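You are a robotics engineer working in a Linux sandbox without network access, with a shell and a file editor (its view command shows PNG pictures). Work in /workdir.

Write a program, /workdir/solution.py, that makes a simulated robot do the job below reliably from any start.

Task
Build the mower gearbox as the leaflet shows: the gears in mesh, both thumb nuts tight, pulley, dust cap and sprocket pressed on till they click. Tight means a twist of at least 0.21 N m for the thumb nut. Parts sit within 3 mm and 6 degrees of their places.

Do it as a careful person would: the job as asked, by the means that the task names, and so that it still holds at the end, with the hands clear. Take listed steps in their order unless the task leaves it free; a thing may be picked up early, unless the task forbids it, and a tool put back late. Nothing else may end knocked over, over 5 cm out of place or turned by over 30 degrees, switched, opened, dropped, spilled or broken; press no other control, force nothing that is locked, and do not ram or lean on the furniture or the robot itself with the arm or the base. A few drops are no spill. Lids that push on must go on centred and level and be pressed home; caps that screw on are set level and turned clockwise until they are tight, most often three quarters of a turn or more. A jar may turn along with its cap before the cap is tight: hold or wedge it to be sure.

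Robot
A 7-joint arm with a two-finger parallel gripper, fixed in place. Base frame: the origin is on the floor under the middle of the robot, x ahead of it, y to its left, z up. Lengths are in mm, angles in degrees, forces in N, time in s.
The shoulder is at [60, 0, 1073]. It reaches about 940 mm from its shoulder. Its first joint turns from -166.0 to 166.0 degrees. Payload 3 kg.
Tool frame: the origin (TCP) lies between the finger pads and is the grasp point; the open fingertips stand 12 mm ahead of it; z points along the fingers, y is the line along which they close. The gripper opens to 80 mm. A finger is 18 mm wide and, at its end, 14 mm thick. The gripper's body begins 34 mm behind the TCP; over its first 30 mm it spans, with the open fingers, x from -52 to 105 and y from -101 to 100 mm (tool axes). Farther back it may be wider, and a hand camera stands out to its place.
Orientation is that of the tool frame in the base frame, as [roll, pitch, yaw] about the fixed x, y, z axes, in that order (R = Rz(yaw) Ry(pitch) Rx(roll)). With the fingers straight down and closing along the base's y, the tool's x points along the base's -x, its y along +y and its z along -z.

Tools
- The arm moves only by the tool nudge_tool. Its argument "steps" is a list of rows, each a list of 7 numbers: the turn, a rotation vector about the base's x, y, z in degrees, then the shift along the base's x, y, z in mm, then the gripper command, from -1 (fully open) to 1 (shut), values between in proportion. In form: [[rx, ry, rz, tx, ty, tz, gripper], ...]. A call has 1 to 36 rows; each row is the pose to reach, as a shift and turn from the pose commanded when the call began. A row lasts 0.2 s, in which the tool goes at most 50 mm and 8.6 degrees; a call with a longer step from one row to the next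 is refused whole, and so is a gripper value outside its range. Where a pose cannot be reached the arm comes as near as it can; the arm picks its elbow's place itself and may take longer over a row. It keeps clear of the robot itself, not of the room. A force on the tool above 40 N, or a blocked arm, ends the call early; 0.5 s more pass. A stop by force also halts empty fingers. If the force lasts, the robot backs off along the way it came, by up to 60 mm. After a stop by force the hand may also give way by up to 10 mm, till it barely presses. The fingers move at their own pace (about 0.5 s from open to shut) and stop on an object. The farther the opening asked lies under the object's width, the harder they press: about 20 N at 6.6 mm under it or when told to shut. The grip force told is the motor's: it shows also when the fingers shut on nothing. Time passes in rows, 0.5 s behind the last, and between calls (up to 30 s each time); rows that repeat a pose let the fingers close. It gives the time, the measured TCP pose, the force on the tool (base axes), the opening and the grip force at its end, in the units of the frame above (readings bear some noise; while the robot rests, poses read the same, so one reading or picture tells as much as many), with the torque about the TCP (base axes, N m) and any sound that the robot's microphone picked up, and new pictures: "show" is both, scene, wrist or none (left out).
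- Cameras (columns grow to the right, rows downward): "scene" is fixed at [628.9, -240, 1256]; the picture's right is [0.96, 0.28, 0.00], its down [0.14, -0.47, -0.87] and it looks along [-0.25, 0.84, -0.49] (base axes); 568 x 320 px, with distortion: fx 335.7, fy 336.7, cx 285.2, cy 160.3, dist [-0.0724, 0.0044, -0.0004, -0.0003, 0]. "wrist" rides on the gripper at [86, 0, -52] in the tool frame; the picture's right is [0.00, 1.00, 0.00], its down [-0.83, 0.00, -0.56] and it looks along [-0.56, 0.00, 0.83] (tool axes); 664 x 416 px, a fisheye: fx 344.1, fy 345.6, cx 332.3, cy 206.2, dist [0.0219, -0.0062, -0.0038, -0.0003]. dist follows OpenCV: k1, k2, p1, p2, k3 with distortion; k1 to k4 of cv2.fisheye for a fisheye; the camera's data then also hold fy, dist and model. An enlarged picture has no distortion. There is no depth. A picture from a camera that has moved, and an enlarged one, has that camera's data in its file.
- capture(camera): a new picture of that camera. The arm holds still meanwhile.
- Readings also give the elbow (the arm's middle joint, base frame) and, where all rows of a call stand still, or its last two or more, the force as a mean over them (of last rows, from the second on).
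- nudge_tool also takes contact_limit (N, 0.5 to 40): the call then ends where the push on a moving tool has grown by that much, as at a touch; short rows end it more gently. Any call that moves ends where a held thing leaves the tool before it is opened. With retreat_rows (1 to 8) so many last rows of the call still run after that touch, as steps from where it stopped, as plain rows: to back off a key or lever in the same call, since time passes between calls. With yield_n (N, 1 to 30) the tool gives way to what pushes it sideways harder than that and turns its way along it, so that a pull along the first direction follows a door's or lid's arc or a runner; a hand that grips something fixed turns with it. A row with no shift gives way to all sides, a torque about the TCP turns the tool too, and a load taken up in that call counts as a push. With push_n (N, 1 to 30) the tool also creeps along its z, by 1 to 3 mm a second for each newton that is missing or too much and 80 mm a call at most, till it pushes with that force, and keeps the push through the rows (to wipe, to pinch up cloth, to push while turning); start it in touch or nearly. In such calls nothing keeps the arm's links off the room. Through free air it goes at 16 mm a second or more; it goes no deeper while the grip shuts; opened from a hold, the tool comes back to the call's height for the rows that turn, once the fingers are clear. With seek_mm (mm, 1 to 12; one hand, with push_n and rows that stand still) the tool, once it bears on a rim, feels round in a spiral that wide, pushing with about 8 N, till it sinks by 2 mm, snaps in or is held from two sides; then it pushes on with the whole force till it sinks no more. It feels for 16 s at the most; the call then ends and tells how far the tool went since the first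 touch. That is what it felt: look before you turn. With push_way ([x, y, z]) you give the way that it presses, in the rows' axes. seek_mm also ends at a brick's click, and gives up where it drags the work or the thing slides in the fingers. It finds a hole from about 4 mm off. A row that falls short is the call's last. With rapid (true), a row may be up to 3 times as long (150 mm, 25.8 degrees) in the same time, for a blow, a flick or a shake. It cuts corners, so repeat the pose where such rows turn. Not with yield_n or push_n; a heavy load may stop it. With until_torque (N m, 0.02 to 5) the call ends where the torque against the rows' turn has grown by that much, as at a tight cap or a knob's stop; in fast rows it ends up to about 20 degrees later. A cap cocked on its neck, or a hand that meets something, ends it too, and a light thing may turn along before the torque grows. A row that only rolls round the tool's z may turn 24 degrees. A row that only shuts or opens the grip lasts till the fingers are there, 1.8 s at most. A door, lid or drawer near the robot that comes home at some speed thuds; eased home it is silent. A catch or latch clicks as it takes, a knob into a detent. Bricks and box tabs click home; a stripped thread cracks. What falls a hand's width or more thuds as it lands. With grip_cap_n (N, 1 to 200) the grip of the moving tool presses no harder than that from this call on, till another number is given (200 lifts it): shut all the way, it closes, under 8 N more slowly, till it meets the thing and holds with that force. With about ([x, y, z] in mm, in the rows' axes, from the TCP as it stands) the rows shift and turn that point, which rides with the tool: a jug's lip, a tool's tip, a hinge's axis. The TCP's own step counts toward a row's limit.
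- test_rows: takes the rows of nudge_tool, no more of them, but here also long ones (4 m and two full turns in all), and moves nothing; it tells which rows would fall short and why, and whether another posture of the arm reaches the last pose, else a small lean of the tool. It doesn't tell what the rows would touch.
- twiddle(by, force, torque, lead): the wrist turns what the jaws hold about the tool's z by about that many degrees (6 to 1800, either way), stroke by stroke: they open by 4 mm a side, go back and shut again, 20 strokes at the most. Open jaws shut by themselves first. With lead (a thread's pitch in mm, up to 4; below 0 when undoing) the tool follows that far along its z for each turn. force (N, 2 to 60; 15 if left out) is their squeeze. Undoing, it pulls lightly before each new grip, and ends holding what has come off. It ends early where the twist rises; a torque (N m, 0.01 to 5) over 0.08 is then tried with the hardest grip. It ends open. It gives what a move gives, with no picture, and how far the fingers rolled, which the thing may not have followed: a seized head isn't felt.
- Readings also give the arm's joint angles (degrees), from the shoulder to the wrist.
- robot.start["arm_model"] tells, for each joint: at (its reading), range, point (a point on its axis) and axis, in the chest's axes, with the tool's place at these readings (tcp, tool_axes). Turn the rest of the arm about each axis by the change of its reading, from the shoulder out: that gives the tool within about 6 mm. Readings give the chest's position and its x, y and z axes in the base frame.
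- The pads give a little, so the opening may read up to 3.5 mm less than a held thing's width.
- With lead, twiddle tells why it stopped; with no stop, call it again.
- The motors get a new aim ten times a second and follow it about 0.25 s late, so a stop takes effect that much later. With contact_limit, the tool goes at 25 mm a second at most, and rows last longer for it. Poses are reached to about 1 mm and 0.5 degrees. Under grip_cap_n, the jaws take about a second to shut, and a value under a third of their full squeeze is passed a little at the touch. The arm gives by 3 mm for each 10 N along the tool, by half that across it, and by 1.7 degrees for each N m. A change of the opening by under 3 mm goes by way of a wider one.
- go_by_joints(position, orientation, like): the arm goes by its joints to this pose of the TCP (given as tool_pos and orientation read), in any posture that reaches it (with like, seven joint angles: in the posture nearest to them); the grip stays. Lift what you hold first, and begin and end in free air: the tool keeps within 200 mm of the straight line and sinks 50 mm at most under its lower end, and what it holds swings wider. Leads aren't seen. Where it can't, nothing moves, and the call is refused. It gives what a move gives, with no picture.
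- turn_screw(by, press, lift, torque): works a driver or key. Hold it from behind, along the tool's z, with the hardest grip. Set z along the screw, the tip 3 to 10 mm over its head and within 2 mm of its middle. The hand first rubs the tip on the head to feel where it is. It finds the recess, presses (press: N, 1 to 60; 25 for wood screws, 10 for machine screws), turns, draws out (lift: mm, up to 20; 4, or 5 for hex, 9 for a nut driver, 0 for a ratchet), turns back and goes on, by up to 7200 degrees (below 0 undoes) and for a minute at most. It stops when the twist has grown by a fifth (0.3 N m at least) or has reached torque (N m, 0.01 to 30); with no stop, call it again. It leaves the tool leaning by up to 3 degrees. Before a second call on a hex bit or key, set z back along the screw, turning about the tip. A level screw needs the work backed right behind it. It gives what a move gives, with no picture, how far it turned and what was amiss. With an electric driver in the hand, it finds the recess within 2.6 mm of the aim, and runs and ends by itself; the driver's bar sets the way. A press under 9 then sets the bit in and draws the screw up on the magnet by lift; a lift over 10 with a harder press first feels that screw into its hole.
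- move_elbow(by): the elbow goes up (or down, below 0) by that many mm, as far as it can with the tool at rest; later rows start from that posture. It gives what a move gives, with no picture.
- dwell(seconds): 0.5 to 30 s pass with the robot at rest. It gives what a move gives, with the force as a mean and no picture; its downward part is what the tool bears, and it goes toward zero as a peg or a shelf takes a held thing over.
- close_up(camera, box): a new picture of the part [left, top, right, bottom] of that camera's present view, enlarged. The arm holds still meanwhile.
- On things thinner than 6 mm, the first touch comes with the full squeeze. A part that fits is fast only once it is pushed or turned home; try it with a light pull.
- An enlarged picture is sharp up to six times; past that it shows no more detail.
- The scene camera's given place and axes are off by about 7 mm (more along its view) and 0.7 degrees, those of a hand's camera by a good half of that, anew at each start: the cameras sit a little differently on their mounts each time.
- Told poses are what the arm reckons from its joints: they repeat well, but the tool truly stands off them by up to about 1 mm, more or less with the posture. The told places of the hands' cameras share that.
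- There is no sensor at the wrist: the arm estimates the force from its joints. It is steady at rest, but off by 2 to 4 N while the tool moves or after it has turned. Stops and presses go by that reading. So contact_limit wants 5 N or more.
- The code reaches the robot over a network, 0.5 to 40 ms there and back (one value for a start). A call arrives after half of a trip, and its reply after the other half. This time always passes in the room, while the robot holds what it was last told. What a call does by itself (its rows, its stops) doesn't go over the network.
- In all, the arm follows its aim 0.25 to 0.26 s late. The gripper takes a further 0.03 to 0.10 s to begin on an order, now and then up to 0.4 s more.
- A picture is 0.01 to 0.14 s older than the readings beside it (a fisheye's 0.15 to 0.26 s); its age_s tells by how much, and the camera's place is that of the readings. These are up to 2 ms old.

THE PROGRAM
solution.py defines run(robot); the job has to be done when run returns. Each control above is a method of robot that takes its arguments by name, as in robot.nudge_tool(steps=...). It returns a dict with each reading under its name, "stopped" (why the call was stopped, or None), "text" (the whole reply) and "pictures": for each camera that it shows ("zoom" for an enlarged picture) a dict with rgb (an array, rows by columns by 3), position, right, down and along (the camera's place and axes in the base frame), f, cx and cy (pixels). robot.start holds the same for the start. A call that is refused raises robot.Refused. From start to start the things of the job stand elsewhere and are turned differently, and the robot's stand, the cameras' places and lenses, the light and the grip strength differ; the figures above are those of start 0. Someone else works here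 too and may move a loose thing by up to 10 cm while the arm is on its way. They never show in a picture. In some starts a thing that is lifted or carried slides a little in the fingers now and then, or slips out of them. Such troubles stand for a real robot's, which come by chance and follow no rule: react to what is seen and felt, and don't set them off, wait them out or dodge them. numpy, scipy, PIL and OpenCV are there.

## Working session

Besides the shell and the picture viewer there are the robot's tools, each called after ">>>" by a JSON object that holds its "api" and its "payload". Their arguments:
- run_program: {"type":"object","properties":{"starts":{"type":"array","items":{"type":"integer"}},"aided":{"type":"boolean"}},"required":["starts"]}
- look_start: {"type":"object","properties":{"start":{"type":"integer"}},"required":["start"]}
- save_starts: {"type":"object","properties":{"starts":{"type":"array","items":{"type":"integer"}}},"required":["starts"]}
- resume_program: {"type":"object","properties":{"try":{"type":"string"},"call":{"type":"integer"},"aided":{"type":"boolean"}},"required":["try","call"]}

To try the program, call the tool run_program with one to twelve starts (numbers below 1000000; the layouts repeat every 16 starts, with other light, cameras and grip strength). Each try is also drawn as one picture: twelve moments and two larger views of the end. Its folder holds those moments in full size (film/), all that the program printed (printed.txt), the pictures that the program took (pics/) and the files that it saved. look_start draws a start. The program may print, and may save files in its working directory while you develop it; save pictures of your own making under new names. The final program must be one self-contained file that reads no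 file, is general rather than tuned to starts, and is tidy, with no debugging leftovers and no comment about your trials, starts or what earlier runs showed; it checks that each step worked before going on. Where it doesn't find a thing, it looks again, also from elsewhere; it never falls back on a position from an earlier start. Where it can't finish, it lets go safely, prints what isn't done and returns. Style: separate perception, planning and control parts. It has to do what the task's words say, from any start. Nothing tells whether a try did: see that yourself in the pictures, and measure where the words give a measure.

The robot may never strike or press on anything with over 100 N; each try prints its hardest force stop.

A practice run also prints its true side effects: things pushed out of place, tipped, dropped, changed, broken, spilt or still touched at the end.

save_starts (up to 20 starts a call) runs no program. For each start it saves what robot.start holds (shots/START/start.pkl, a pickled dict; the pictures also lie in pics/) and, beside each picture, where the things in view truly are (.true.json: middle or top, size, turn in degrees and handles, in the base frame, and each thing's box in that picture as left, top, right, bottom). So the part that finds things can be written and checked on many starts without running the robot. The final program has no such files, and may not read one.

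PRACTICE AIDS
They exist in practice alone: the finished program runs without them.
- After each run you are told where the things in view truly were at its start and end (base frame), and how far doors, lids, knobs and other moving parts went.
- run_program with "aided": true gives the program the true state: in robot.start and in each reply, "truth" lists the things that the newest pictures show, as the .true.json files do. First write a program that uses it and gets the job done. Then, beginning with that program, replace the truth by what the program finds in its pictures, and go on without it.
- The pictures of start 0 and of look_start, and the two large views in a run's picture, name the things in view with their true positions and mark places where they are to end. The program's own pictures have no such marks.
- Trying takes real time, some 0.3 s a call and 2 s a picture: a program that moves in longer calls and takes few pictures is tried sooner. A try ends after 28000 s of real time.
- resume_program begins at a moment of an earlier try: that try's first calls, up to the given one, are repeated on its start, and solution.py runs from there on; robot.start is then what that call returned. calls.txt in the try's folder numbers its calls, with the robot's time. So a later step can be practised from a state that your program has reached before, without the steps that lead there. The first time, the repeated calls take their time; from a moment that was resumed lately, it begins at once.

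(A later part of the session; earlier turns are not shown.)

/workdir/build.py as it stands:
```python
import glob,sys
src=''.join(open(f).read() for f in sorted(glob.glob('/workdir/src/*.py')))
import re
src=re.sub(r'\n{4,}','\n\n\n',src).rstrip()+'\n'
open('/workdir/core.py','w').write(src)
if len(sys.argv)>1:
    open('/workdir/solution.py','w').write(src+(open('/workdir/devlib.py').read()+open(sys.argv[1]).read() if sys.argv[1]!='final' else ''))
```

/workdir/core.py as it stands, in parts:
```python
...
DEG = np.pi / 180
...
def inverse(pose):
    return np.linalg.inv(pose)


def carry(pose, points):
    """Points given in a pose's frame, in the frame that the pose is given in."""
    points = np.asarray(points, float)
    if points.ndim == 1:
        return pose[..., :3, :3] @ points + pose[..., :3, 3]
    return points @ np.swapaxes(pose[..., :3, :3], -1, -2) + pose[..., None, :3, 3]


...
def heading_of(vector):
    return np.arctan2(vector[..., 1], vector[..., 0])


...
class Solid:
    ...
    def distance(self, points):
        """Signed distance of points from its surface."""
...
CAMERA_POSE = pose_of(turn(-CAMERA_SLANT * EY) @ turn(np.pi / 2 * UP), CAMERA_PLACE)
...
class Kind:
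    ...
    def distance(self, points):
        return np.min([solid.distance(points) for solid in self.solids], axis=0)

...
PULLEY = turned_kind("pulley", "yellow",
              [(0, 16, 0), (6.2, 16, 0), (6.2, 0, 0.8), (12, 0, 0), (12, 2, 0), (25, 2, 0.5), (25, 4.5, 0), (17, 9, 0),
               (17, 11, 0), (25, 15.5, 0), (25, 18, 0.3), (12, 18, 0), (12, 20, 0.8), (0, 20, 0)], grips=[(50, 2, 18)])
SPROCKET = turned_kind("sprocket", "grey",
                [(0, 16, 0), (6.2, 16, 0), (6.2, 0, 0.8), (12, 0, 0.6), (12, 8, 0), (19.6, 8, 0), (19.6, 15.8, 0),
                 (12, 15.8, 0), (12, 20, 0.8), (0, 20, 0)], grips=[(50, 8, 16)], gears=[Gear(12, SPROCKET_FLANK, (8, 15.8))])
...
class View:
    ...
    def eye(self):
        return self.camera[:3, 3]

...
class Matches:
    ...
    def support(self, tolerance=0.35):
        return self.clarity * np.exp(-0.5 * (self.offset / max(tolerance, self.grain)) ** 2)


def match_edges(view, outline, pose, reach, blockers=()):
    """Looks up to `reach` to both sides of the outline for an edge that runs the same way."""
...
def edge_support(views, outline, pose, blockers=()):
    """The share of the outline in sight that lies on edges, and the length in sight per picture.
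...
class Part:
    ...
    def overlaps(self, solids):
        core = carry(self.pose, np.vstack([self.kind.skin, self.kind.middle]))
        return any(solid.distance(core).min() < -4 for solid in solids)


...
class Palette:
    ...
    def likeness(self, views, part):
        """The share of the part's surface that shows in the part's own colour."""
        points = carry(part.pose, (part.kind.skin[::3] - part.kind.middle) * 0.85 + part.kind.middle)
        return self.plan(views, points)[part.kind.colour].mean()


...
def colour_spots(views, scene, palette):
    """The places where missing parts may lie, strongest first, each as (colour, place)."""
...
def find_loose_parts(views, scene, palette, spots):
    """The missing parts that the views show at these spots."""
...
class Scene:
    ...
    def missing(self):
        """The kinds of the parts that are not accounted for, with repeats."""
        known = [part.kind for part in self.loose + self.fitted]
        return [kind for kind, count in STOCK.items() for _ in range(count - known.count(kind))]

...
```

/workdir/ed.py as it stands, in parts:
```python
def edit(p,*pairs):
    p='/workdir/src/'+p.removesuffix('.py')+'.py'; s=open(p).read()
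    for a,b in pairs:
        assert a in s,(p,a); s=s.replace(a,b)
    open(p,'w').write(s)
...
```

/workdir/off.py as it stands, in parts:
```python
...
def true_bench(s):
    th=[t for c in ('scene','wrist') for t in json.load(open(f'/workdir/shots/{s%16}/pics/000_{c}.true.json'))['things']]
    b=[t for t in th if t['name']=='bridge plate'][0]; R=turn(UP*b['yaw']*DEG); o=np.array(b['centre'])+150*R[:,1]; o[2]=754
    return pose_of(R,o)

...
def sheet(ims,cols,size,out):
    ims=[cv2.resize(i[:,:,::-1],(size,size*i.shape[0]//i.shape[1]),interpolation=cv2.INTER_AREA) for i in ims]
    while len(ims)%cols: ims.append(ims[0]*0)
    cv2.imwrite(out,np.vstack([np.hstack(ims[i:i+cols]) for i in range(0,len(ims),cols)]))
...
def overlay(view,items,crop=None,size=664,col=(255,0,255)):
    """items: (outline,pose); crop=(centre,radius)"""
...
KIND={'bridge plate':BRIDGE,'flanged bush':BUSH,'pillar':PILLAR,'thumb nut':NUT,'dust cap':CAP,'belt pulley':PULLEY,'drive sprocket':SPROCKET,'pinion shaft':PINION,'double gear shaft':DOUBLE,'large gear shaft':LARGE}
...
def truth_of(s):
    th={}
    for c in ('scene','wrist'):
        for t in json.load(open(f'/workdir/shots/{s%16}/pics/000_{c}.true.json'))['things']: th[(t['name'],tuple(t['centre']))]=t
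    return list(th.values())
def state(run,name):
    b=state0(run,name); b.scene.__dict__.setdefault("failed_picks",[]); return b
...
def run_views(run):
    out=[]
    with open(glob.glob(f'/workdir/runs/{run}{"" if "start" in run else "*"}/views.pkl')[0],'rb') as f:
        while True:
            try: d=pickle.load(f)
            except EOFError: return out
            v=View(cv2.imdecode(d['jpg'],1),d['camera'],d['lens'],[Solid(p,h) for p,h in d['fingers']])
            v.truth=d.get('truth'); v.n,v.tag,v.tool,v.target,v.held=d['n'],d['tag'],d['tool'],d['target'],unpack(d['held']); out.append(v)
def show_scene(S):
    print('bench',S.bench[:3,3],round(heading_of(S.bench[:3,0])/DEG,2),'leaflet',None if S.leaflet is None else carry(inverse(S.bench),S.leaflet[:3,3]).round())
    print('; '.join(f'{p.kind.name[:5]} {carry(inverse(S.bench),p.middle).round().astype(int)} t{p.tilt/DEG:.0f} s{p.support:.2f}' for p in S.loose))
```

```bash
cd /workdir; cat src/b_models.py
```

```text
@dataclass
class Solid:
    """A box, or with `round` a cylinder along z, about the middle of its pose."""

    pose: np.ndarray
    half: np.ndarray
    round: bool = False

    @classmethod
    def box(cls, x, y, z):
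        spans = np.array([x, y, z], float)
        return cls(pose_of(position=spans.mean(1)), np.ptp(spans, axis=1) / 2)

    @classmethod
    def cylinder(cls, radius, z, at=(0, 0)):
        return cls(pose_of(position=[*at, np.mean(z)]), np.array([radius, radius, np.ptp(z) / 2]), True)

    def moved(self, pose):
        return Solid(pose @ self.pose, self.half, self.round)

    def crossing(self, points, directions):
        """How far along each ray it enters and leaves; entry lies past exit at a miss."""
        rotation = self.pose[:3, :3]
        p, d = (points - self.pose[:3, 3]) @ rotation, directions @ rotation + 1e-9
        near, far = (-np.sign(d) * self.half - p) / d, (np.sign(d) * self.half - p) / d
        if not self.round:
            return (np.maximum(np.maximum(near[..., 0], near[..., 1]), near[..., 2]),
                    np.minimum(np.minimum(far[..., 0], far[..., 1]), far[..., 2]))
        a = d[..., 0] ** 2 + d[..., 1] ** 2
        b = (p[..., 0] * d[..., 0] + p[..., 1] * d[..., 1]) / a
        square = b * b - (p[..., 0] ** 2 + p[..., 1] ** 2 - self.half[0] ** 2) / a
        root = np.sign(square) * np.sqrt(np.abs(square))
        return np.maximum(near[..., 2], -b - root), np.minimum(far[..., 2], -b + root)

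    def distance(self, points):
        """Signed distance of points from its surface."""
        p = (points - self.pose[:3, 3]) @ self.pose[:3, :3]
        if self.round:
            over = np.stack([np.hypot(p[..., 0], p[..., 1]), np.abs(p[..., 2])], -1) - self.half[1:]
        else:
            over = np.abs(p) - self.half
        return np.linalg.norm(np.maximum(over, 0), axis=-1) + np.minimum(over.max(-1), 0)

    def skin(self, pitch):
        """Points on its surface, about `pitch` apart."""
        x, y, z = (np.linspace(-h, h, int(np.ceil(2 * h / pitch)) + 1) for h in self.half)
        if self.round:
            rings = [(self.half[0], h) for h in z]
            rings += [(r, h) for r in np.arange(0.1, self.half[0], pitch) for h in (z[0], z[-1])]
            points = np.vstack([np.c_[circle(r, pitch), np.full(len(circle(r, pitch)), h)] for r, h in rings])
        else:
            points = np.stack(np.meshgrid(x, y, z), -1).reshape(-1, 3)
            points = points[np.isclose(np.abs(points), self.half).any(1)]
        return carry(self.pose, points)


def circle(radius, pitch):
    """Points round a circle, anticlockwise."""
    angles = np.linspace(0, 2 * np.pi, 4 * int(np.ceil(np.pi * radius / pitch / 2)), endpoint=False)
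    return radius * level(angles)[:, :2]


def rounded_rectangle(half_x, half_y, radius):
    corners = [(1, 1), (-1, 1), (-1, -1), (1, -1)]
    arcs = [radius * level(np.linspace(0, np.pi / 2, 7) + k * np.pi / 2)[:, :2]
            + np.multiply(corner, (half_x - radius, half_y - radius)) for k, corner in enumerate(corners)]
    return np.vstack(arcs)


def hidden(points, eye, solids, depth=1.6):
    """Which points have more than `depth` of a solid between themselves and the eye."""
    directions = unit(eye - points)
    result = np.zeros(directions.shape[:-1], bool)
    for solid in solids:
        enter, leave = solid.crossing(points, directions)
        result |= leave - np.maximum(enter, 0) > depth
    return result


class Outline:
    """The edges by which a thing shows in a picture, as points about `pitch` apart."""

    def __init__(self, solids, pitch):
        self.solids, self.pitch = solids, pitch
        self.creases = np.zeros((0, 4, 3))       # place, direction, the two faces' normals
        self.walls = np.zeros((0, 5))            # centre x and y, radius, height, side

    def add_loop(self, polygon, z, normals=((1, 0), (0, 1))):
        """A closed crease round an anticlockwise polygon; its faces' normals are (outward, up)."""
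        closed = np.vstack([polygon, polygon[:1]])
        run = np.r_[0, np.cumsum(np.linalg.norm(np.diff(closed, axis=0), axis=1))]
        count = max(8, int(run[-1] / self.pitch))
        at = (np.arange(count) + 0.5) * run[-1] / count
        places = np.c_[np.interp(at, run, closed[:, 0]), np.interp(at, run, closed[:, 1]), np.full(count, z)]
        along = unit(np.c_[np.diff(closed, axis=0), np.zeros(len(polygon))])[np.searchsorted(run, at) - 1]
        faces = [out * np.cross(along, UP) + up * UP for out, up in normals]
        self.creases = np.concatenate([self.creases, np.stack([places, along, *faces], 1)])

    def add_knurl(self, radius, z):
        """Teeth in no particular phase: edges that run outward on both faces and upward round the rim."""
        ring = circle(radius, self.pitch * 1.5)
        out = unit(np.c_[ring, np.zeros(len(ring))])
        up = np.broadcast_to(UP, out.shape)
        for height, along, face in ((z[0], out, -up), (z[1], out, up), (np.mean(z), up, out)):
            self.creases = np.concatenate([self.creases, np.stack([radius * out + height * up, along, face, face], 1)])

    def add_turned(self, profile, chamfers, at=(0, 0), skip=()):
        """A turned body from its corners (radius, height, chamfer), from the foot up the outside."""
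        corners = []
        for before, (r, z, cut), after in zip(profile[-1:] + profile[:-1], profile, profile[1:] + profile[:1]):
            ways = [unit(np.subtract(other[:2], (r, z))) for other in (before, after)]
            corners += [(r, z) + cut * way for way in ways] if cut and chamfers else [np.array([r, z], float)]
        for before, corner, after in zip(corners[-1:] + corners[:-1], corners, corners[1:] + corners[:1]):
            if corner[0] == 0 or corner[0] in skip:
                continue
            ways = [unit(corner - before), unit(after - corner)]
            self.add_loop(circle(corner[0], 0.3) + at, corner[1], [(way[1], -way[0]) for way in ways])
            if ways[1][1] > 0.999 and after[1] - corner[1] > 3:
                count = int(np.ceil((after[1] - corner[1]) / self.pitch))
                heights = corner[1] + (np.arange(count) + 0.5) * (after[1] - corner[1]) / count
                self.walls = np.vstack([self.walls] + [(*at, corner[0], z, side) for z in heights for side in (-1, 1)])

    def seen_from(self, eyes):
        """For each eye (in the thing's frame): the points, their directions and which are in sight."""
        eyes = eyes[:, None]
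        places, along, one, other = np.moveaxis(self.creases, 1, 0)
        toward = eyes - places
        facing = np.maximum((toward * one).sum(-1), (toward * other).sum(-1)) > 0
        centres = np.c_[self.walls[:, :2], self.walls[:, 3]]
        offset = eyes - centres
        ratio = self.walls[:, 2] / np.maximum(np.hypot(offset[..., 0], offset[..., 1]), 1e-6)
        flanks = centres + self.walls[:, 2:3] * level(heading_of(offset) + self.walls[:, 4] * np.arccos(ratio.clip(0, 1)))
        points = np.concatenate([np.broadcast_to(places, toward.shape), flanks], 1)
        directions = np.vstack([along, np.tile(UP, (len(centres), 1))])
        in_sight = np.concatenate([facing, ratio < 0.5], 1) & ~hidden(points, eyes, self.solids)
        return points, directions, in_sight


# =============================================================================
# Models: the hand, the work place and the parts
# =============================================================================

CAMERA_PLACE = np.array([86.0, 0, -52])
CAMERA_SLANT = 34 * DEG
CAMERA_POSE = pose_of(turn(-CAMERA_SLANT * EY) @ turn(np.pi / 2 * UP), CAMERA_PLACE)
VIEW_RISE = 7.5 * DEG       # a target this far over the picture's middle keeps clear of the fingers
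FULL_OPENING = 80.0
FINGER_REACH = 12.0
WRIST_BACK = 207.0

HAND_BODY = [
    Solid.box((-22, 22), (-103, 103), (-60, -34)),
    Solid.box((-32, 32), (-104, 104), (-112, -60)),
    Solid.box((-53, -25), (-17, 17), (-86, -42)),
    Solid(pose_of(turn(-CAMERA_SLANT * EY), (94, 0, -63)), np.array([15.0, 16, 13])),
    Solid.cylinder(48, (-250, -112)),
]
ROBOT_COLUMN = Solid.cylinder(120, (0, 1100), (50, 0))


def finger_solids(opening):
    steps = [(14, 9.5, (-5, FINGER_REACH)), (20, 10, (-14, -5)), (27, 11, (-34, -14))]
    return [Solid.box((-wide, wide), sorted([side * opening / 2, side * (opening / 2 + thick)]), z)
            for side in (-1, 1) for thick, wide, z in steps]


# The bench frame: its origin is on the board under the middle of the gearbox's base,
# x runs from the BELT end to the CHAIN end and y away from the bridge plate's rests.
TABLE_Z = -14.0
TABLE_EDGE_Y = -255.0
BOARD = Solid.box((-360, 360), (-205, 105), (TABLE_Z, 0))
BASE_TOP = 22.0
CHAMFER = 1.0       # the edges of the castings show this far under their faces
STUD_TOP = 82.0
SHAFT_TOP = 98.0
THREAD_PITCH = 1.5
BORE_XS = (-45.0, 0.0, 45.0)
STUD_XS = (-100.0, 100.0)
BRIDGE_REST = np.array([0.0, -150, 12])
BASE_SOLIDS = [Solid.box((-128, 128), (-41, 41), (0, 8)), Solid.box((-118, 118), (-22, 22), (8, BASE_TOP))] + [
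    Solid.cylinder(5, (BASE_TOP, STUD_TOP), (x, 0)) for x in STUD_XS]
FIXTURES = [BOARD, *BASE_SOLIDS, Solid.box((-96, 96), (-51, 51), (0, 7)), Solid.box((-138, 138), (-24, 24), (0, 7))]
FIXTURES += [Solid.box((x - 15, x + 15), (-100, -70), (0, 4)) for x in range(-140, 141, 56)]
FIXTURES += [Solid.box((x - 4, x + 4), (-172, -128), (0, 12)) for x in (-72, 72)]
FIXTURES += [Solid.box((x - 16, x + 16), (y - 16, y + 16), (0, 13)) for x, y in ((-200, 30), (-280, 10), (-245, -90))]


def base_outline(pitch):
    outline = Outline(BASE_SOLIDS, pitch)
    outline.add_loop(rounded_rectangle(128, 41, 14), 8)
    outline.add_loop(rounded_rectangle(118, 22, 12), BASE_TOP)
    outline.pitch = pitch / 2
    for x in BORE_XS:
        outline.add_loop(circle(9.25, 0.3) + (x, 0), BASE_TOP, ((0, 1), (0, 1)))
    for x in STUD_XS:
        outline.add_turned([(0, BASE_TOP, 0), (5, BASE_TOP, 0), (5, STUD_TOP, 1), (0, STUD_TOP, 0)], True, (x, 0))
    return outline


def peg_outline(radius, length):
    """A round peg, from the middle of its top."""
    outline = Outline([Solid.cylinder(radius, (-length, 0))], 0.8)
    outline.add_turned([(0, -length, 0), (radius, -length, 0), (radius, 0, radius / 5), (0, 0, 0)], True)
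    outline.creases = outline.creases[outline.creases[:, 0, 2] > -length]
    return outline


def bore_outline(radius):
    outline = Outline([], 0.8)
    outline.add_loop(circle(radius, 0.3), 0, ((0, 1), (0, 1)))
    return outline


BASE_ROUGH, BASE_FINE = base_outline(4.0), base_outline(2.5)
BORE, STUD, SHAFT_END = bore_outline(9.25), peg_outline(5, 10), peg_outline(6, 16)


@dataclass
class Gear:
    """A ring of teeth; `flank` is half a tooth as (radius, half its width) from root to tip."""

    teeth: int
    flank: list
    z: tuple
    phase: float = 0.0

    @property
    def period(self):
        return 2 * np.pi / self.teeth

    def polygon(self):
        radius, half = np.array(self.flank, float).T
        radii, angles = np.r_[radius, radius[::-1]], np.r_[-half / radius, (half / radius)[::-1]]
        return np.vstack([radii[:, None] * level(angles + self.phase + k * self.period)[:, :2] for k in range(self.teeth)])


@dataclass(eq=False)
class Kind:
    """A kind of part. Its z points up as it sits in the gearbox, from its foot.

    `grips` are the bands by which it may be held: (width, lowest z, highest z).
    """

    name: str
    colour: str
    solids: list
    rough: Outline
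    fine: Outline
    grips: list
    gears: list = ()
    ends_alike: bool = False

    def __post_init__(self):
        self.round = self.solids[0].round
        self.weight_z = np.average([s.pose[2, 3] for s in self.solids], weights=[s.half.prod() for s in self.solids])
        self.rims = np.array([(s.half[0], s.pose[2, 3] + side * s.half[2]) for s in self.solids for side in (-1, 1)])
        self.radius, self.height = self.rims.max(0)
        self.middle = UP * self.height / 2
        self.size = np.hypot(self.radius, self.height / 2)
        self.period = max((gear.period for gear in self.gears), default=0.0)
        self.skin = np.vstack([solid.skin(4.0) for solid in self.solids])

    def distance(self, points):
        return np.min([solid.distance(points) for solid in self.solids], axis=0)

    def depth(self, axes):
        """How far its lowest point lies under its middle when its axis points these ways."""
        rise = np.asarray(axes)[..., 2:].clip(-1, 1)
        return (self.rims[:, 0] * np.sqrt(1 - rise ** 2) - (self.rims[:, 1] - self.height / 2) * rise).max(-1)

    def posed(self, middles, axes):
        """Its pose (or many) from the place of its middle and its axis."""
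        rotation = turn(level(heading_of(axes) + np.pi / 2) * angle_between(UP, axes)[..., None])
        return pose_of(rotation, middles - axes * self.height / 2)


def turned_kind(name, colour, profile, grips, gears=(), ends_alike=False):
    cores = [Solid.cylinder(min(r0, r1), (z0, z1)) for (r0, z0, _), (r1, z1, _) in zip(profile, profile[1:]) if z1 > z0]
    pitch = 2.8 if gears else 1.8
    rough, fine = Outline(cores, pitch), Outline(cores, pitch * 0.6)
    roots = [gear.flank[0][0] for gear in gears]
    rough.add_turned(profile, False, skip=roots)
    fine.add_turned(profile, True, skip=roots)
    for gear in gears:
        rough.add_knurl(gear.flank[2][0], gear.z)
        fine.add_loop(gear.polygon(), gear.z[0], ((0, -1), (0, -1)))
        fine.add_loop(gear.polygon(), gear.z[1], ((0, 1), (0, 1)))
    wheels = [Solid.cylinder(gear.flank[-1][0], gear.z) for gear in gears]
    return Kind(name, colour, cores + wheels, rough, fine, grips, gears, ends_alike)


def bridge_kind():
    solids = [Solid.box((-115, 115), (-20, 20), (0, 10))]
    rough, fine = Outline(solids, 4.0), Outline(solids, 2.0)
    for outline in (rough, fine):
        outline.add_loop(rounded_rectangle(115, 20, 14), 10 - CHAMFER)
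        outline.add_loop(rounded_rectangle(115, 20, 14), CHAMFER, ((1, 0), (0, -1)))
        outline.pitch /= 2
        for x, radius in [(x, 9.25) for x in BORE_XS] + [(x, 5.6) for x in STUD_XS]:
            outline.add_loop(circle(radius, 0.3) + (x, 0), 10 - CHAMFER, ((0, 1), (0, 1)))
    return Kind("bridge plate", "green", solids, rough, fine, grips=[(40, 0, 10)])


def shaft_profile(*body):
    return [(0, 0, 0), (6, 0, 1.2), (6, 15, 0), (9, 15, 0.8), *body, (9, 46.5, 0.8), (6, 46.5, 0), (6, 84, 1.3), (0, 84, 0)]


SMALL_FLANK = [(11.9, 1.3), (14.0, 1.7), (15.5, 1.4), (17.4, 0.5)]
LARGE_FLANK = [(26.9, 1.9), (28.5, 1.9), (30.0, 1.55), (32.3, 0.6)]
SPROCKET_FLANK = [(19.6, 5.1), (20.0, 3.6), (21.2, 2.3), (23.0, 1.7), (25.2, 1.9)]

BUSH = turned_kind("bush", "brass", [(6.25, 0, 0.8), (9, 0, 0.8), (9, 10, 0), (13, 10, 0.5), (13, 18, 0.8), (6.25, 18, 0.8)],
            grips=[(26, 10, 18), (18, 0, 10)])
PILLAR = turned_kind("pillar", "grey", [(5.5, 0, 0.8), (10, 0, 0.8), (10, 40, 0.8), (5.5, 40, 0.8)],
              grips=[(20, 0, 40)], ends_alike=True)
NUT = turned_kind("thumb nut", "grey", [(5.4, 0, 0.8), (9, 0, 0.6), (9, 7, 0), (14, 7, 1), (14, 20, 1), (5.4, 20, 0.9)],
           grips=[(28, 7, 20)])
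CAP = turned_kind("dust cap", "red", [(0, 16, 0), (6.2, 16, 0), (6.2, 0, 0.8), (10, 0, 0.6), (10, 15, 0), (9, 16, 0),
                                      (10, 17, 0), (10, 20, 1), (0, 20, 0)], grips=[(20, 0, 20)])
PULLEY = turned_kind("pulley", "yellow",
              [(0, 16, 0), (6.2, 16, 0), (6.2, 0, 0.8), (12, 0, 0), (12, 2, 0), (25, 2, 0.5), (25, 4.5, 0), (17, 9, 0),
               (17, 11, 0), (25, 15.5, 0), (25, 18, 0.3), (12, 18, 0), (12, 20, 0.8), (0, 20, 0)], grips=[(50, 2, 18)])
SPROCKET = turned_kind("sprocket", "grey",
                [(0, 16, 0), (6.2, 16, 0), (6.2, 0, 0.8), (12, 0, 0.6), (12, 8, 0), (19.6, 8, 0), (19.6, 15.8, 0),
                 (12, 15.8, 0), (12, 20, 0.8), (0, 20, 0)], grips=[(50, 8, 16)], gears=[Gear(12, SPROCKET_FLANK, (8, 15.8))])
PINION = turned_kind("pinion shaft", "grey",
              shaft_profile((9, 17, 0), (11.9, 17, 0), (11.9, 29, 0), (9, 29, 0)),
              grips=[(12, 47, 84)], gears=[Gear(12, SMALL_FLANK, (17, 29))])
DOUBLE = turned_kind("double gear shaft", "grey",
              shaft_profile((9, 17, 0), (26.9, 17, 0), (26.9, 29.6, 0), (11.9, 29.6, 0), (11.9, 43.2, 0), (9, 43.2, 0)),
              grips=[(12, 47, 84)],
              gears=[Gear(24, LARGE_FLANK, (17, 29.6), 7.5 * DEG), Gear(12, SMALL_FLANK, (29.6, 43.2))])
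LARGE = turned_kind("large gear shaft", "grey",
             shaft_profile((9, 31, 0), (26.9, 31, 0), (26.9, 43.8, 0), (9, 43.8, 0)),
             grips=[(12, 47, 84)], gears=[Gear(24, LARGE_FLANK, (31, 43.8))])
BRIDGE = bridge_kind()

STOCK = {BRIDGE: 1, BUSH: 6, PINION: 1, DOUBLE: 1, LARGE: 1, PILLAR: 2, NUT: 2, PULLEY: 1, CAP: 1, SPROCKET: 1}
SHAFTS = (PINION, DOUBLE, LARGE)
PRESS_ONS = (PULLEY, CAP, SPROCKET)

# The leaflet, from the middle of its foot; it is taken a little steeper than it stands.
LEAFLET_WIDTH = 420.0
LEAFLET = Solid.box((-LEAFLET_WIDTH / 2 - 4, LEAFLET_WIDTH / 2 + 4), (-3, 130), (0, 305)).moved(pose_of(turn(-22 * DEG * EX)))
WORK_AREA = ((-520, 520), (TABLE_EDGE_Y - 10, 260))
FENCES = [Solid.box((-900, 900), (340, 900), (TABLE_Z, 300))] + [
    Solid.box(sorted((side * 640, side * 1200)), (TABLE_EDGE_Y, 900), (TABLE_Z, 300)) for side in (-1, 1)]
```

```bash
cd /workdir; export OMP_NUM_THREADS=1 OPENBLAS_NUM_THREADS=1; grep missing runs/024*/log.txt; cat > t42.py <<'E'
from off import *
import sys
for d in sorted(glob.glob(f'/workdir/runs/{sys.argv[1]}_start*')):
    run=d.split('/')[-1]; s=int(run.split('start')[1])
    b=state(run,'explored'); S=b.scene; T=true_bench(s); e=inverse(T)@S.bench
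    th=[t for t in truth_of(s) if t['name'] in KIND]
    pin=[t for t in th if t['name']=='pinion shaft']
    out=[]; worst=0; used=set()
    for t in th:
        c=[p for p in S.loose if p.kind is KIND[t['name']]]
        if not c: out.append('MISSING '+t['name']); continue
        p=min(c,key=lambda p:np.linalg.norm(p.middle-t['centre'])); dd=np.linalg.norm(p.middle-t['centre'])
        if dd>4: out.append(f"{t['name']} off {dd:.0f} s{p.support:.2f}")
        else: worst=max(worst,dd)
    print(run,'bench err',e[:3,3].round(1),round(heading_of(e[:3,0])/DEG,2),'belt',b.scout.belt_side,'leaf',None if S.leaflet is None else carry(inverse(S.bench),S.leaflet[:3,3]).round()[:2],len(S.loose),len(th),'worst',round(worst,1),out)
E
timeout 300 python3 t42.py 024
```

```text
runs/024_start208/log.txt:missing []
runs/024_start209/log.txt:missing []
runs/024_start210/log.txt:missing []
runs/024_start211/log.txt:missing []
runs/024_start212/log.txt:missing []
runs/024_start213/log.txt:missing []
runs/024_start214/log.txt:missing []
runs/024_start215/log.txt:missing []
runs/024_start216/log.txt:missing []
runs/024_start217/log.txt:missing []
runs/024_start218/log.txt:missing []
runs/024_start219/log.txt:missing []
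024_start208 bench err [-0.8  1.1  0.8] -0.09 belt -1.0 leaf [-56. 224.] 17 16 worst 2.7 []
024_start209 bench err [1.  1.  0.5] -0.04 belt -1.0 leaf [ 48. 220.] 17 16 worst 2.6 []
024_start210 bench err [-2.1 -0.8  0.5] 0.24 belt -1.0 leaf [ 28. 232.] 17 16 worst 2.8 []
024_start211 bench err [-1.2 -0.6  0.6] 0.03 belt -1.0 leaf [ 76. 216.] 17 16 worst 2.2 ['thumb nut off 237 s0.73']
024_start212 bench err [0.3 1.1 0.6] -0.0 belt -1.0 leaf [-24. 224.] 17 16 worst 1.6 []
024_start213 bench err [ 1.4 -0.   1.5] 0.03 belt -1.0 leaf [ 24. 188.] 17 16 worst 2.7 []
024_start214 bench err [1.1 0.7 1.1] -0.03 belt -1.0 leaf [ 16. 220.] 17 16 worst 2.5 []
024_start215 bench err [ 1.5 -0.9  1.1] -0.12 belt -1.0 leaf [-20. 224.] 17 16 worst 2.5 []
024_start216 bench err [-0.7 -0.8  1. ] -0.13 belt -1.0 leaf [ 40. 172.] 17 16 worst 2.8 ['flanged bush off 97 s0.77']
024_start217 bench err [ 1.8 -0.8  0.3] -0.1 belt -1.0 leaf [ -8. 228.] 17 16 worst 2.9 []
024_start218 bench err [-0.1  0.6  0.9] -0.19 belt -1.0 leaf [-120.  200.] 17 16 worst 2.7 ['flanged bush off 351 s0.83']
024_start219 bench err [-0.6  1.1  0.9] 0.0 belt -1.0 leaf [-96. 212.] 17 16 worst 2.5 []
```

```bash
cd /workdir; export OMP_NUM_THREADS=1 OPENBLAS_NUM_THREADS=1; cat > t43.py <<'E'
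from off import *
for s in (211,216,218):
    run=f'024_start{s}'; b=state(run,'explored'); S=b.scene; B=inverse(S.bench)
    print(s); show_scene(S)
    print('TRUE',[(t['name'][:7],carry(B,t['centre']).round().astype(int).tolist()) for t in truth_of(s) if t['name'] in ('thumb nut','flanged bush','pillar')])
    V=run_views(run); print(len(V))
    th=V[-1].truth
    print('LAST',[(t['name'][:7],carry(B,t['centre']).round().astype(int).tolist()) for t in (th if isinstance(th,list) else th.get('things',th)) ] if th else None)
E
timeout 300 python3 t43.py
```

```text
211
bench [337.8  537.53 754.56] -44.97 leaflet [ 76. 216. -14.]
large [-245  -90   42] t0 s0.71; bridg [   0 -150   17] t1 s0.82; bush [-147 -122   10] t3 s0.71; bush [-190 -181    9] t3 s0.69; bush [  43 -242   -4] t4 s0.68; bush [ 352 -114    9] t2 s0.67; pilla [24 74 20] t0 s0.68; pilla [-68 135   6] t1 s0.66; bush [ -37 -226   -5] t3 s0.66; pulle [163 115   6] t32 s0.71; doubl [-282  113   28] t0 s0.62; pinio [-376   28   28] t0 s0.68; thumb [407 -52  -4] t180 s0.73; thumb [407 -52  -4] t179 s0.71; bush [-158  115   -2] t74 s0.85; dust  [ 334 -215   -4] t0 s0.78; sproc [250 123  -1] t10 s0.45
TRUE [('flanged', [-36, -225, -6]), ('flanged', [-157, 117, -3]), ('flanged', [-189, -180, 8]), ('flanged', [44, -241, -6]), ('flanged', [-146, -121, 8]), ('flanged', [353, -113, 8]), ('pillar', [-67, 136, 5]), ('pillar', [25, 75, 19]), ('thumb n', [213, -187, 9]), ('thumb n', [408, -51, -5])]
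39
LAST [('flanged', [-36, -225, -6]), ('flanged', [-157, 117, -3]), ('flanged', [-189, -180, 8]), ('flanged', [44, -241, -6]), ('flanged', [-146, -121, 8]), ('flanged', [353, -113, 8]), ('pinion ', [-375, 29, 27]), ('double ', [-281, 114, 27]), ('large g', [-244, -89, 41]), ('pillar', [-67, 136, 5]), ('pillar', [25, 75, 19]), ('bridge ', [1, -149, 16]), ('thumb n', [213, -187, 9]), ('thumb n', [408, -51, -5]), ('belt pu', [164, 116, 4]), ('dust ca', [336, -214, -5])]
216
bench [444.03 502.04 755.04] -45.13 leaflet [ 40. 172. -14.]
bridg [   0 -150   17] t1 s0.79; pulle [345 -48  10] t2 s0.67; bush [  54 -239   -5] t178 s0.70; bush [ 309 -247   -5] t178 s0.66; bush [ -48 -228   -4] t5 s0.67; bush [   9 -199    9] t6 s0.66; doubl [-280    9   43] t0 s0.62; pinio [-205  112   28] t0 s0.67; thumb [170 -81  10] t1 s0.72; bush [285 148  -5] t180 s0.77; bush [285 148  -5] t180 s0.78; thumb [199  85  10] t0 s0.75; pilla [156 133   6] t0 s0.76; pilla [ 354 -191   20] t0 s0.77; dust  [ 152 -215   -3] t0 s0.68; sproc [345 -48  10] t1 s0.69; large [-398  -49   20] t62 s0.54
TRUE [('flanged', [10, -199, 8]), ('flanged', [-47, -227, -6]), ('flanged', [55, -238, -6]), ('flanged', [310, -245, -6]), ('flanged', [286, 148, -6]), ('flanged', [275, 52, 8]), ('pillar', [157, 134, 5]), ('pillar', [354, -190, 19]), ('thumb n', [171, -80, 9]), ('thumb n', [199, 87, 9])]
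43
LAST [('flanged', [10, -199, 8]), ('flanged', [-47, -227, -6]), ('flanged', [55, -238, -6]), ('flanged', [310, -245, -6]), ('flanged', [286, 148, -6]), ('flanged', [275, 52, 8]), ('pinion ', [-203, 113, 27]), ('double ', [-279, 10, 41]), ('large g', [-397, -48, 18]), ('pillar', [157, 134, 5]), ('pillar', [354, -190, 19]), ('bridge ', [1, -149, 16]), ('thumb n', [171, -80, 9]), ('thumb n', [199, 87, 9]), ('belt pu', [346, -47, 9]), ('dust ca', [153, -213, -5])]
218
bench [445.44 502.6  754.92] -45.19 leaflet [-120.  200.  -14.]
bridg [   0 -150   17] t1 s0.79; pilla [-127  141    6] t0 s0.69; bush [-50 135  -5] t2 s0.67; bush [-265 -168    9] t4 s0.67; pulle [111 129   1] t17 s0.73; doubl [-359  -56   42] t0 s0.65; bush [ 40 152  -5] t180 s0.62; bush [-84 -85   9] t0 s0.71; sproc [ 155 -177   10] t1 s0.54; thumb [337 -81  10] t1 s0.68; pilla [298 105  20] t0 s0.72; thumb [ 356 -135   10] t0 s0.73; dust  [160 -33  10] t1 s0.74; bush [  87 -231   -5] t0 s0.80; bush [  88 -231   -5] t0 s0.83; large [-248  142   19] t60 s0.54; pinio [-173  123   28] t0 s0.64
TRUE [('flanged', [89, -231, -6]), ('flanged', [-83, -86, 8]), ('flanged', [-50, 133, -6]), ('flanged', [-263, -169, 8]), ('flanged', [371, -24, -3]), ('flanged', [41, 151, -6]), ('pillar', [-128, 140, 5]), ('pillar', [298, 105, 19]), ('thumb n', [338, -81, 9]), ('thumb n', [357, -135, 9])]
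47
LAST [('flanged', [89, -231, -6]), ('flanged', [-83, -86, 8]), ('flanged', [-50, 133, -6]), ('flanged', [-263, -169, 8]), ('flanged', [371, -24, -3]), ('flanged', [41, 151, -6]), ('pinion ', [-172, 122, 27]), ('double ', [-358, -58, 41]), ('large g', [-248, 141, 17]), ('pillar', [-128, 140, 5]), ('pillar', [298, 105, 19]), ('bridge ', [1, -151, 16]), ('thumb n', [338, -81, 9]), ('thumb n', [357, -135, 9]), ('belt pu', [111, 128, 0]), ('dust ca', [160, -33, 9])]
```

```bash
cd /workdir; export OMP_NUM_THREADS=1 OPENBLAS_NUM_THREADS=1; cat > t43.py <<'E'
from off import *
s=216
run=f'024_start{s}'; b=state(run,'explored'); S=b.scene; B=inverse(S.bench)
V=run_views(run)
for i,v in enumerate(V): print(i,v.tag,carry(B,v.target).round())
sp=[p for p in S.loose if p.kind is SPROCKET][0]
sel=[v for v in V if np.linalg.norm((v.target-sp.middle)[:2])<60][-4:]
sheet([overlay(v,[(sp.kind.fine,sp.pose)]) for v in sel],2,500,'v/a.png')
E
timeout 300 python3 t43.py | tail -24
```

```text
19 look/look/_sweep/explore [180. 110.  -1.]
20 look/look/_sweep/explore [360. 111.  -1.]
21 look/look/near_views/locate [-280.    9.   42.]
22 look/look/near_views/locate [-280.    9.   42.]
23 look/look/near_views/locate [-205.  112.   29.]
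24 look/look/near_views/locate [-205.  112.   29.]
25 look/look/near_views/locate [170. -81.   8.]
26 look/look/near_views/locate [170. -81.   8.]
27 look/look/near_views/locate [285. 148.  -5.]
28 look/look/near_views/locate [285. 148.  -5.]
29 look/look/near_views/locate [285. 148.  -5.]
30 look/look/near_views/locate [285. 148.  -5.]
31 look/look/near_views/locate [199.  86.  10.]
32 look/look/near_views/locate [199.  86.  10.]
33 look/look/near_views/locate [157. 133.   6.]
34 look/look/near_views/locate [157. 133.   6.]
35 look/look/near_views/locate [ 353. -191.   19.]
36 look/look/near_views/locate [ 353. -191.   19.]
37 look/look/near_views/locate [ 152. -214.   -4.]
38 look/look/near_views/locate [ 152. -214.   -4.]
39 look/look/near_views/locate [345. -48.  10.]
40 look/look/near_views/locate [345. -48.  10.]
41 look/look/near_views/locate [-399.  -49.   19.]
42 look/look/near_views/locate [-399.  -49.   19.]
```

View /workdir/v/a.png

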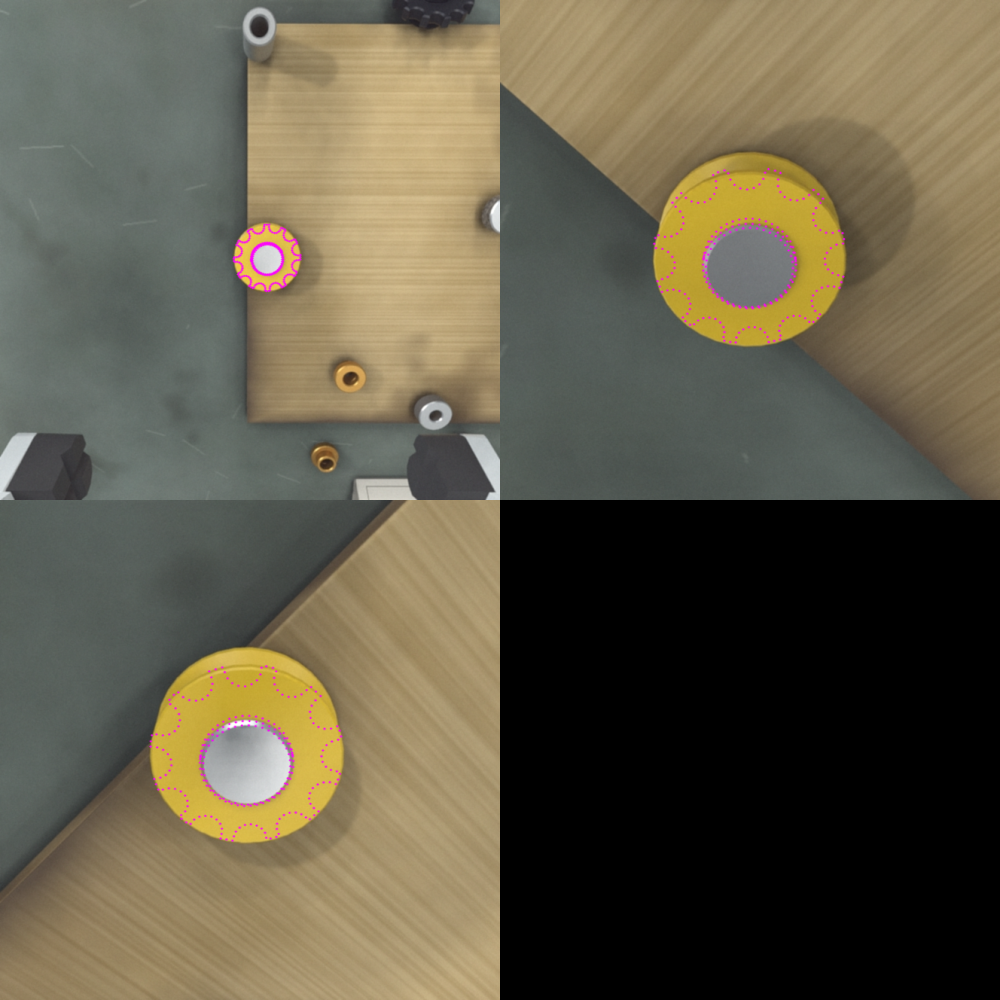

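```bash
cd /workdir; export OMP_NUM_THREADS=1 OPENBLAS_NUM_THREADS=1; cat > t43.py <<'E'
from off import *
s=216
run=f'024_start{s}'; b=state(run,'explored'); S=b.scene; B=inverse(S.bench)
V=run_views(run); pal=b.scout.palette
sp=[p for p in S.loose if p.kind is SPROCKET][0]; pu=[p for p in S.loose if p.kind is PULLEY][0]
for p in (sp,pu):
    print(p.kind.name,p.support,p.length,edge_support(V[39:41],p.kind.fine,p.pose),pal.likeness(V[39:41],p),p.overlaps((pu if p is sp else sp).solids))
    for v in V[39:41]:
        m=match_edges(v,p.kind.fine,p.pose,0.9); print(len(m.offset),m.support().mean(),m.clarity.mean())
E
timeout 300 python3 t43.py | tail -24; cat t11.py
```

```text
sprocket 0.6900886551665466 182.28000000000003 (np.float64(0.37415517638850315), np.float64(416.64000000000004)) 0.4277651549977278 False
248 0.35722228516265975 0.55929786
248 0.3874423849100505 0.56674266
pulley 0.6704601414858976 673.5599999999998 (np.float64(0.6985352323547951), np.float64(683.0999999999999)) 0.529424494235498 False
631 0.6482087276616604 0.94179904
634 0.7488212618991475 0.9412399
from off import *
import sys
cal=pickle.load(open('v/cal.pkl','rb'))
for s in sys.argv[1:]:
    if s=='012_start8': V,B,H=survey(s); s=8; T=truth_of(s)
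    elif '_' in s:
        b=state(s,'explored'); b=b[1] if isinstance(b,tuple) else b; B=b.scene.bench; H=b.mover.mount
        V=[v for v in run_views(s) if '_sweep' in v.tag][:15]; s=int(s.split('start')[1]); T=truth_of(s)
    else:
        s=int(s); log,T=load(s); T=T['truth']; H,B=cal[s]; V=[v for v in views_of(log,H) if v.tag in('grid','cal')]
    t=time.time()
    pal=Palette(V,B); S=Scene(B,find_leaflet(V,B,pal)); t1=time.time()
    sp=colour_spots(V,S,pal,{k.colour for k in STOCK}); S.loose=P=find_loose_parts(V,S,pal,sp)
    pickle.dump(pack(S),open(f'v/scene{s}.pkl','wb'))
    print(s,'spots',len(sp),'found',len(P),round(time.time()-t1),'s min',[(p.kind.name[:4],round(float(p.support),2),round(p.length)) for p in sorted(P,key=lambda p:p.support)[:3]],flush=True)
    for th in T:
        if th['name'] not in KIND: continue
        k=KIND[th['name']]; c=[p for p in P if p.kind is k]; p=min(c,key=lambda p:np.linalg.norm(p.middle-th['centre']),default=None)
        if p is None: print('   MISSING',k.name,carry(inverse(B),th['centre']),th['tilt']); continue
        e=np.linalg.norm(p.middle-th['centre']); te=p.tilt/DEG; te=min(te,180-te) if k.ends_alike else te
        if e>8 or abs(te-th['tilt'])>14: print('   BAD',k.name,carry(inverse(B),th['centre']),round(e),round(te),th['tilt'],round(p.support,2))
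```

```bash
cd /workdir; for d in runs/023*; do awk '/===== belt|===== pulley/{f=1} f' $d/log.txt | grep -E "^=====|seated|^gap|heard|TROUBLE" | cut -c1-150 | sed -E 's/^#([0-9]+) [0-9]+s [a-z_0-9]+ //' | tr '\n' ';' | sed -E 's/ at [^;]*//g; s/p=\[[^]]*\] F=\[[^]]*\]//g; s/\| //g' | cut -c1-900; echo; echo; done; cat stats.py | head -30
```

```text
===== pulley;{'push_n': 8}  w=49.3 mean force: [1.34, -0.26, 4.56] heard: snap KEY='snap';gap -0.2;seated [0.38 1.   0.66] 0.4 0.78 650;===== dust cap;gap 0.9;{'push_n': 14}  w=19.5 mean force: [-1.67, -1.69, 12.99] heard: snap KEY='snap';seated [0.16 0.75 0.63] 0.1 0.9 180;===== sprocket;{'push_n': 8}  w=50.5 mean force: [-1.14, -2.5, 3.99] heard: snap KEY='snap';gap -0.4;seated [-0.16  0.44  0.83] 0.8 0.54 417;


===== pulley;TROUBLE the part slipped out of the fingers;{'push_n': 8}  w=48.9 mean force: [-0.02, -0.78, 4.13] heard: snap stops so far: 4, th;gap -0.5;seated [ 1.1   0.09 -0.05] 0.1 0.8 649;===== dust cap;gap 0.5;{'push_n': 14}  w=19.1 mean force: [-2.41, -2.59, 13.09] heard: snap stops so far: 4, the;seated [ 0.71  1.17 -0.17] 0.7 0.88 177;===== sprocket;{'push_n': 8}  w=49.9 mean force: [-1.05, 1.12, 2.3] heard: snap stops so far: 4, the har;gap -1.1;seated [1.36 0.35 0.01] 0.2 0.46 408;


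===== pulley;{'push_n': 8}  w=49.0 mean force: [-1.73, -2.76, 4.43] heard: snap KEY='snap';gap -0.1;seated [-0.48  0.48 -0.45] 0.3 0.84 643;===== dust cap;gap 1.7;{'push_n': 14}  w=19.4 mean force: [-4.85, -3.19, 13.53] heard: snap KEY='snap';seated [-0.19  0.11 -0.23] 0.3 0.91 172;===== sprocket;{'push_n': 8}  w=50.4 mean force: [-0.43, -0.73, 4.18] heard: snap KEY='snap';gap 0.2;seated [ 0.23 -0.05 -0.64] 0.5 0.62 403;


===== pulley;{'push_n': 8}  w=49.0 mean force: [-0.19, -1.11, 3.17] heard: snap KEY='snap';gap 0.3;seated [0.21 0.4  0.05] 0.2 0.83 653;===== dust cap;gap 0.9;{'push_n': 14}  w=18.9 mean force: [2.03, 2.69, 13.26] heard: snap KEY='snap';seated [ 0.05  0.23 -0.05] 0.2 0.91 180;===== sprocket;{'push_n': 8}  w=50.4 mean force: [2.07, 4.64, 1.99] heard: snap KEY='snap';gap -0.3;seated [ 0.1   0.12 -0.5 ] 0.4 0.6 413;


===== pulley;{'push_n': 8}  w=49.4 mean force: [1.36, -0.35, 4.38] heard: snap KEY='snap';gap 0.2;seated [-0.66  0.3   0.09] 0.4 0.86 652;===== dust cap;gap 4.7;{'push_n': 20}  w=19.2 mean force: [-0.98, -7.02, 19.3] heard: snap KEY='snap';seated [-0.42 -0.03  0.7 ] 0.4 0.93 186;===== sprocket;{'push_n': 8}  w=50.2 mean force: [2.43, -2.89, 3.98] heard: snap KEY='snap';gap 0.7;seated [-0.15 -0.01  0.11] 0.8 0.55 410;


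===== pulley;{'push_n': 8}  w=49.0 mean force: [-2.17, -1.99, 3.09] heard: snap KEY='snap';gap -0.2;seated [-0.14 -0.65  0.02] 0.1 0.82 646;===== dust cap;gap 1.5;{'push_n': 14}  w=18.3 mean force: [-1.85, -1.26, 13.45] heard: snap KEY='snap';seated [-0.27 -0.65 -0.67] 0.4 0.87 185;===== sprocket;{'push_n': 8}  w=50.2 mean force: [0.15, -1.24, 3.85] heard: snap KEY='snap';gap 0.8;seated [-0.14 -1.32 -0.02] 0.3 0.56 402;


===== pulley;{'push_n': 8}  w=49.0 mean force: [-0.3, -2.34, 4.54] heard: snap KEY='snap';gap -0.2;seated [0.37 0.02 0.12] 0.1 0.78 653;===== dust cap;gap 2.4;{'push_n': 14}  w=19.1 mean force: [1.07, -0.11, 12.9] heard: snap KEY='snap';seated [-0.58 -0.74  0.03] 0.2 0.88 180;===== sprocket;{'push_n': 8}  w=50.4 mean force: [-1.92, -1.36, 4.16] heard: snap KEY='snap';gap 1.0;seated [-0.12 -0.09  0.06] 0.1 0.54 412;


from off import *
import sys,re,collections
def nums(l): return [float(x) for x in re.findall(r'-?\d+\.?\d*(?:e-?\d+)?',l)]
tot=collections.defaultdict(list)
for d in sorted(sum([glob.glob(f'/workdir/runs/{a}*') for a in sys.argv[1:]],[])):
    run=d.split('/')[-1]
    if not os.path.exists(d+'/state_explored.pkl'): continue
    b=unpack(pickle.load(open(d+'/state_explored.pkl','rb'))[1]); T=true_bench(int(run.split('start')[1])); e=b.scene.bench[:3,3]-T[:3,3]
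    L=open(d+'/log.txt').read().split('\n'); H=[];M=[];S=[];G=[];kind=None; first=0; lastgap=None
    for l in L:
        if l.startswith('====='): kind=l.split()[1]+('2' if '62 mm' in l and 'bush' in l else '')
        if l.startswith('held'): H.append(nums(l)[:3]); tot[kind,'held'].append(nums(l)[:7]); first=1
        if l.startswith('mate') and np.any(nums(l)): M.append(nums(l)[:2])
        if l.startswith('gap'):
            lastgap=nums(l)[0]
            if first: tot[kind,'gap'].append(lastgap); first=0
        if l.startswith('seated'):
            tot[kind,'seated'].append(nums(l)[:5])
            if kind!='thumb': S.append(nums(l)[:3]); G.append(lastgap)
    print(run,'bench err',e.round(1),'held',np.median(H,0),'mate',np.median(M,0),'seated',np.median(S,0),'gap',np.median(G))
for k,v in tot.items():
    v=np.array(v)
    if k[1]=='gap': print(k,' '.join(f'{x:.0f}' for x in v))
    elif k[1]=='held': print(k,'max dev',abs(v[:,:3]).max(0),'tilt',abs(v[:,3:6]).max(0),'min support',v[:,6].min())
    else: print(k,'z',np.percentile(v[:,2],(0,50,100)),'min support',v[:,4].min())
```

```bash
cd /workdir; export OMP_NUM_THREADS=1 OPENBLAS_NUM_THREADS=1; cat ed.py; cat > /tmp/e.py <<'E'
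import sys; sys.path.insert(0,'/workdir')
from ed import *
edit('c3_parts',('''        core = carry(self.pose, np.vstack([self.kind.skin, self.kind.middle]))
        return any(solid.distance(core).min() < -4 for solid in solids)
''','''        skin = carry(self.pose, self.kind.skin)
        return any(solid.distance(self.middle) < 2 or solid.distance(skin).min() < -4 for solid in solids)
'''))
E
python3 /tmp/e.py; python3 build.py
cat > t44.py <<'E'
from off import *
import sys
for run in sys.argv[1:]:
    s=int(run.split('start')[1]); b=state(run,'explored'); S=b.scene; B=inverse(S.bench); old=S.loose; S.loose=[]
    V=[v for v in run_views(run) if '_sweep' in v.tag][:15]
    for v in V: v.camera=v.tool@CAMERA_POSE@np.eye(4) if False else v.camera
    pal=b.scout.palette; t=time.time()
    for _ in range(3):
        spots=colour_spots(V,S,pal); found=find_loose_parts(V,S,pal,spots); S.loose+=found
        if not found: break
    out=[]
    for th in truth_of(s):
        if th['name'] not in KIND: continue
        c=[p for p in S.loose if p.kind is KIND[th['name']]]
        dd=min([np.linalg.norm(p.middle-th['centre']) for p in c],default=999)
        if dd>6: out.append((th['name'],round(dd)))
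    print(run,len(S.loose),round(time.time()-t),'s',out,[k.name for k in S.missing()],flush=True)
E
(timeout 500 python3 t44.py 024_start211 024_start216 024_start209 &  timeout 500 python3 t44.py 024_start218 024_start217 024_start213; wait)
```

```text
def edit(p,*pairs):
    p='/workdir/src/'+p.removesuffix('.py')+'.py'; s=open(p).read()
    for a,b in pairs:
        assert a in s,(p,a); s=s.replace(a,b)
    open(p,'w').write(s)
def cut(p,a,b,new):
    p='/workdir/src/'+p.removesuffix('.py')+'.py'; s=open(p).read(); i=s.index(a); j=s.index(b,i) if b else len(s)
    open(p,'w').write(s[:i]+new+s[j:])
024_start211 17 25 s [] []
024_start216 16 44 s [] ['sprocket']
024_start218 16 97 s [('large gear shaft', 999)] ['large gear shaft']
024_start209 17 37 s [] []
024_start217 17 42 s [('pillar', 7)] []
024_start213 17 7 s [] []
```

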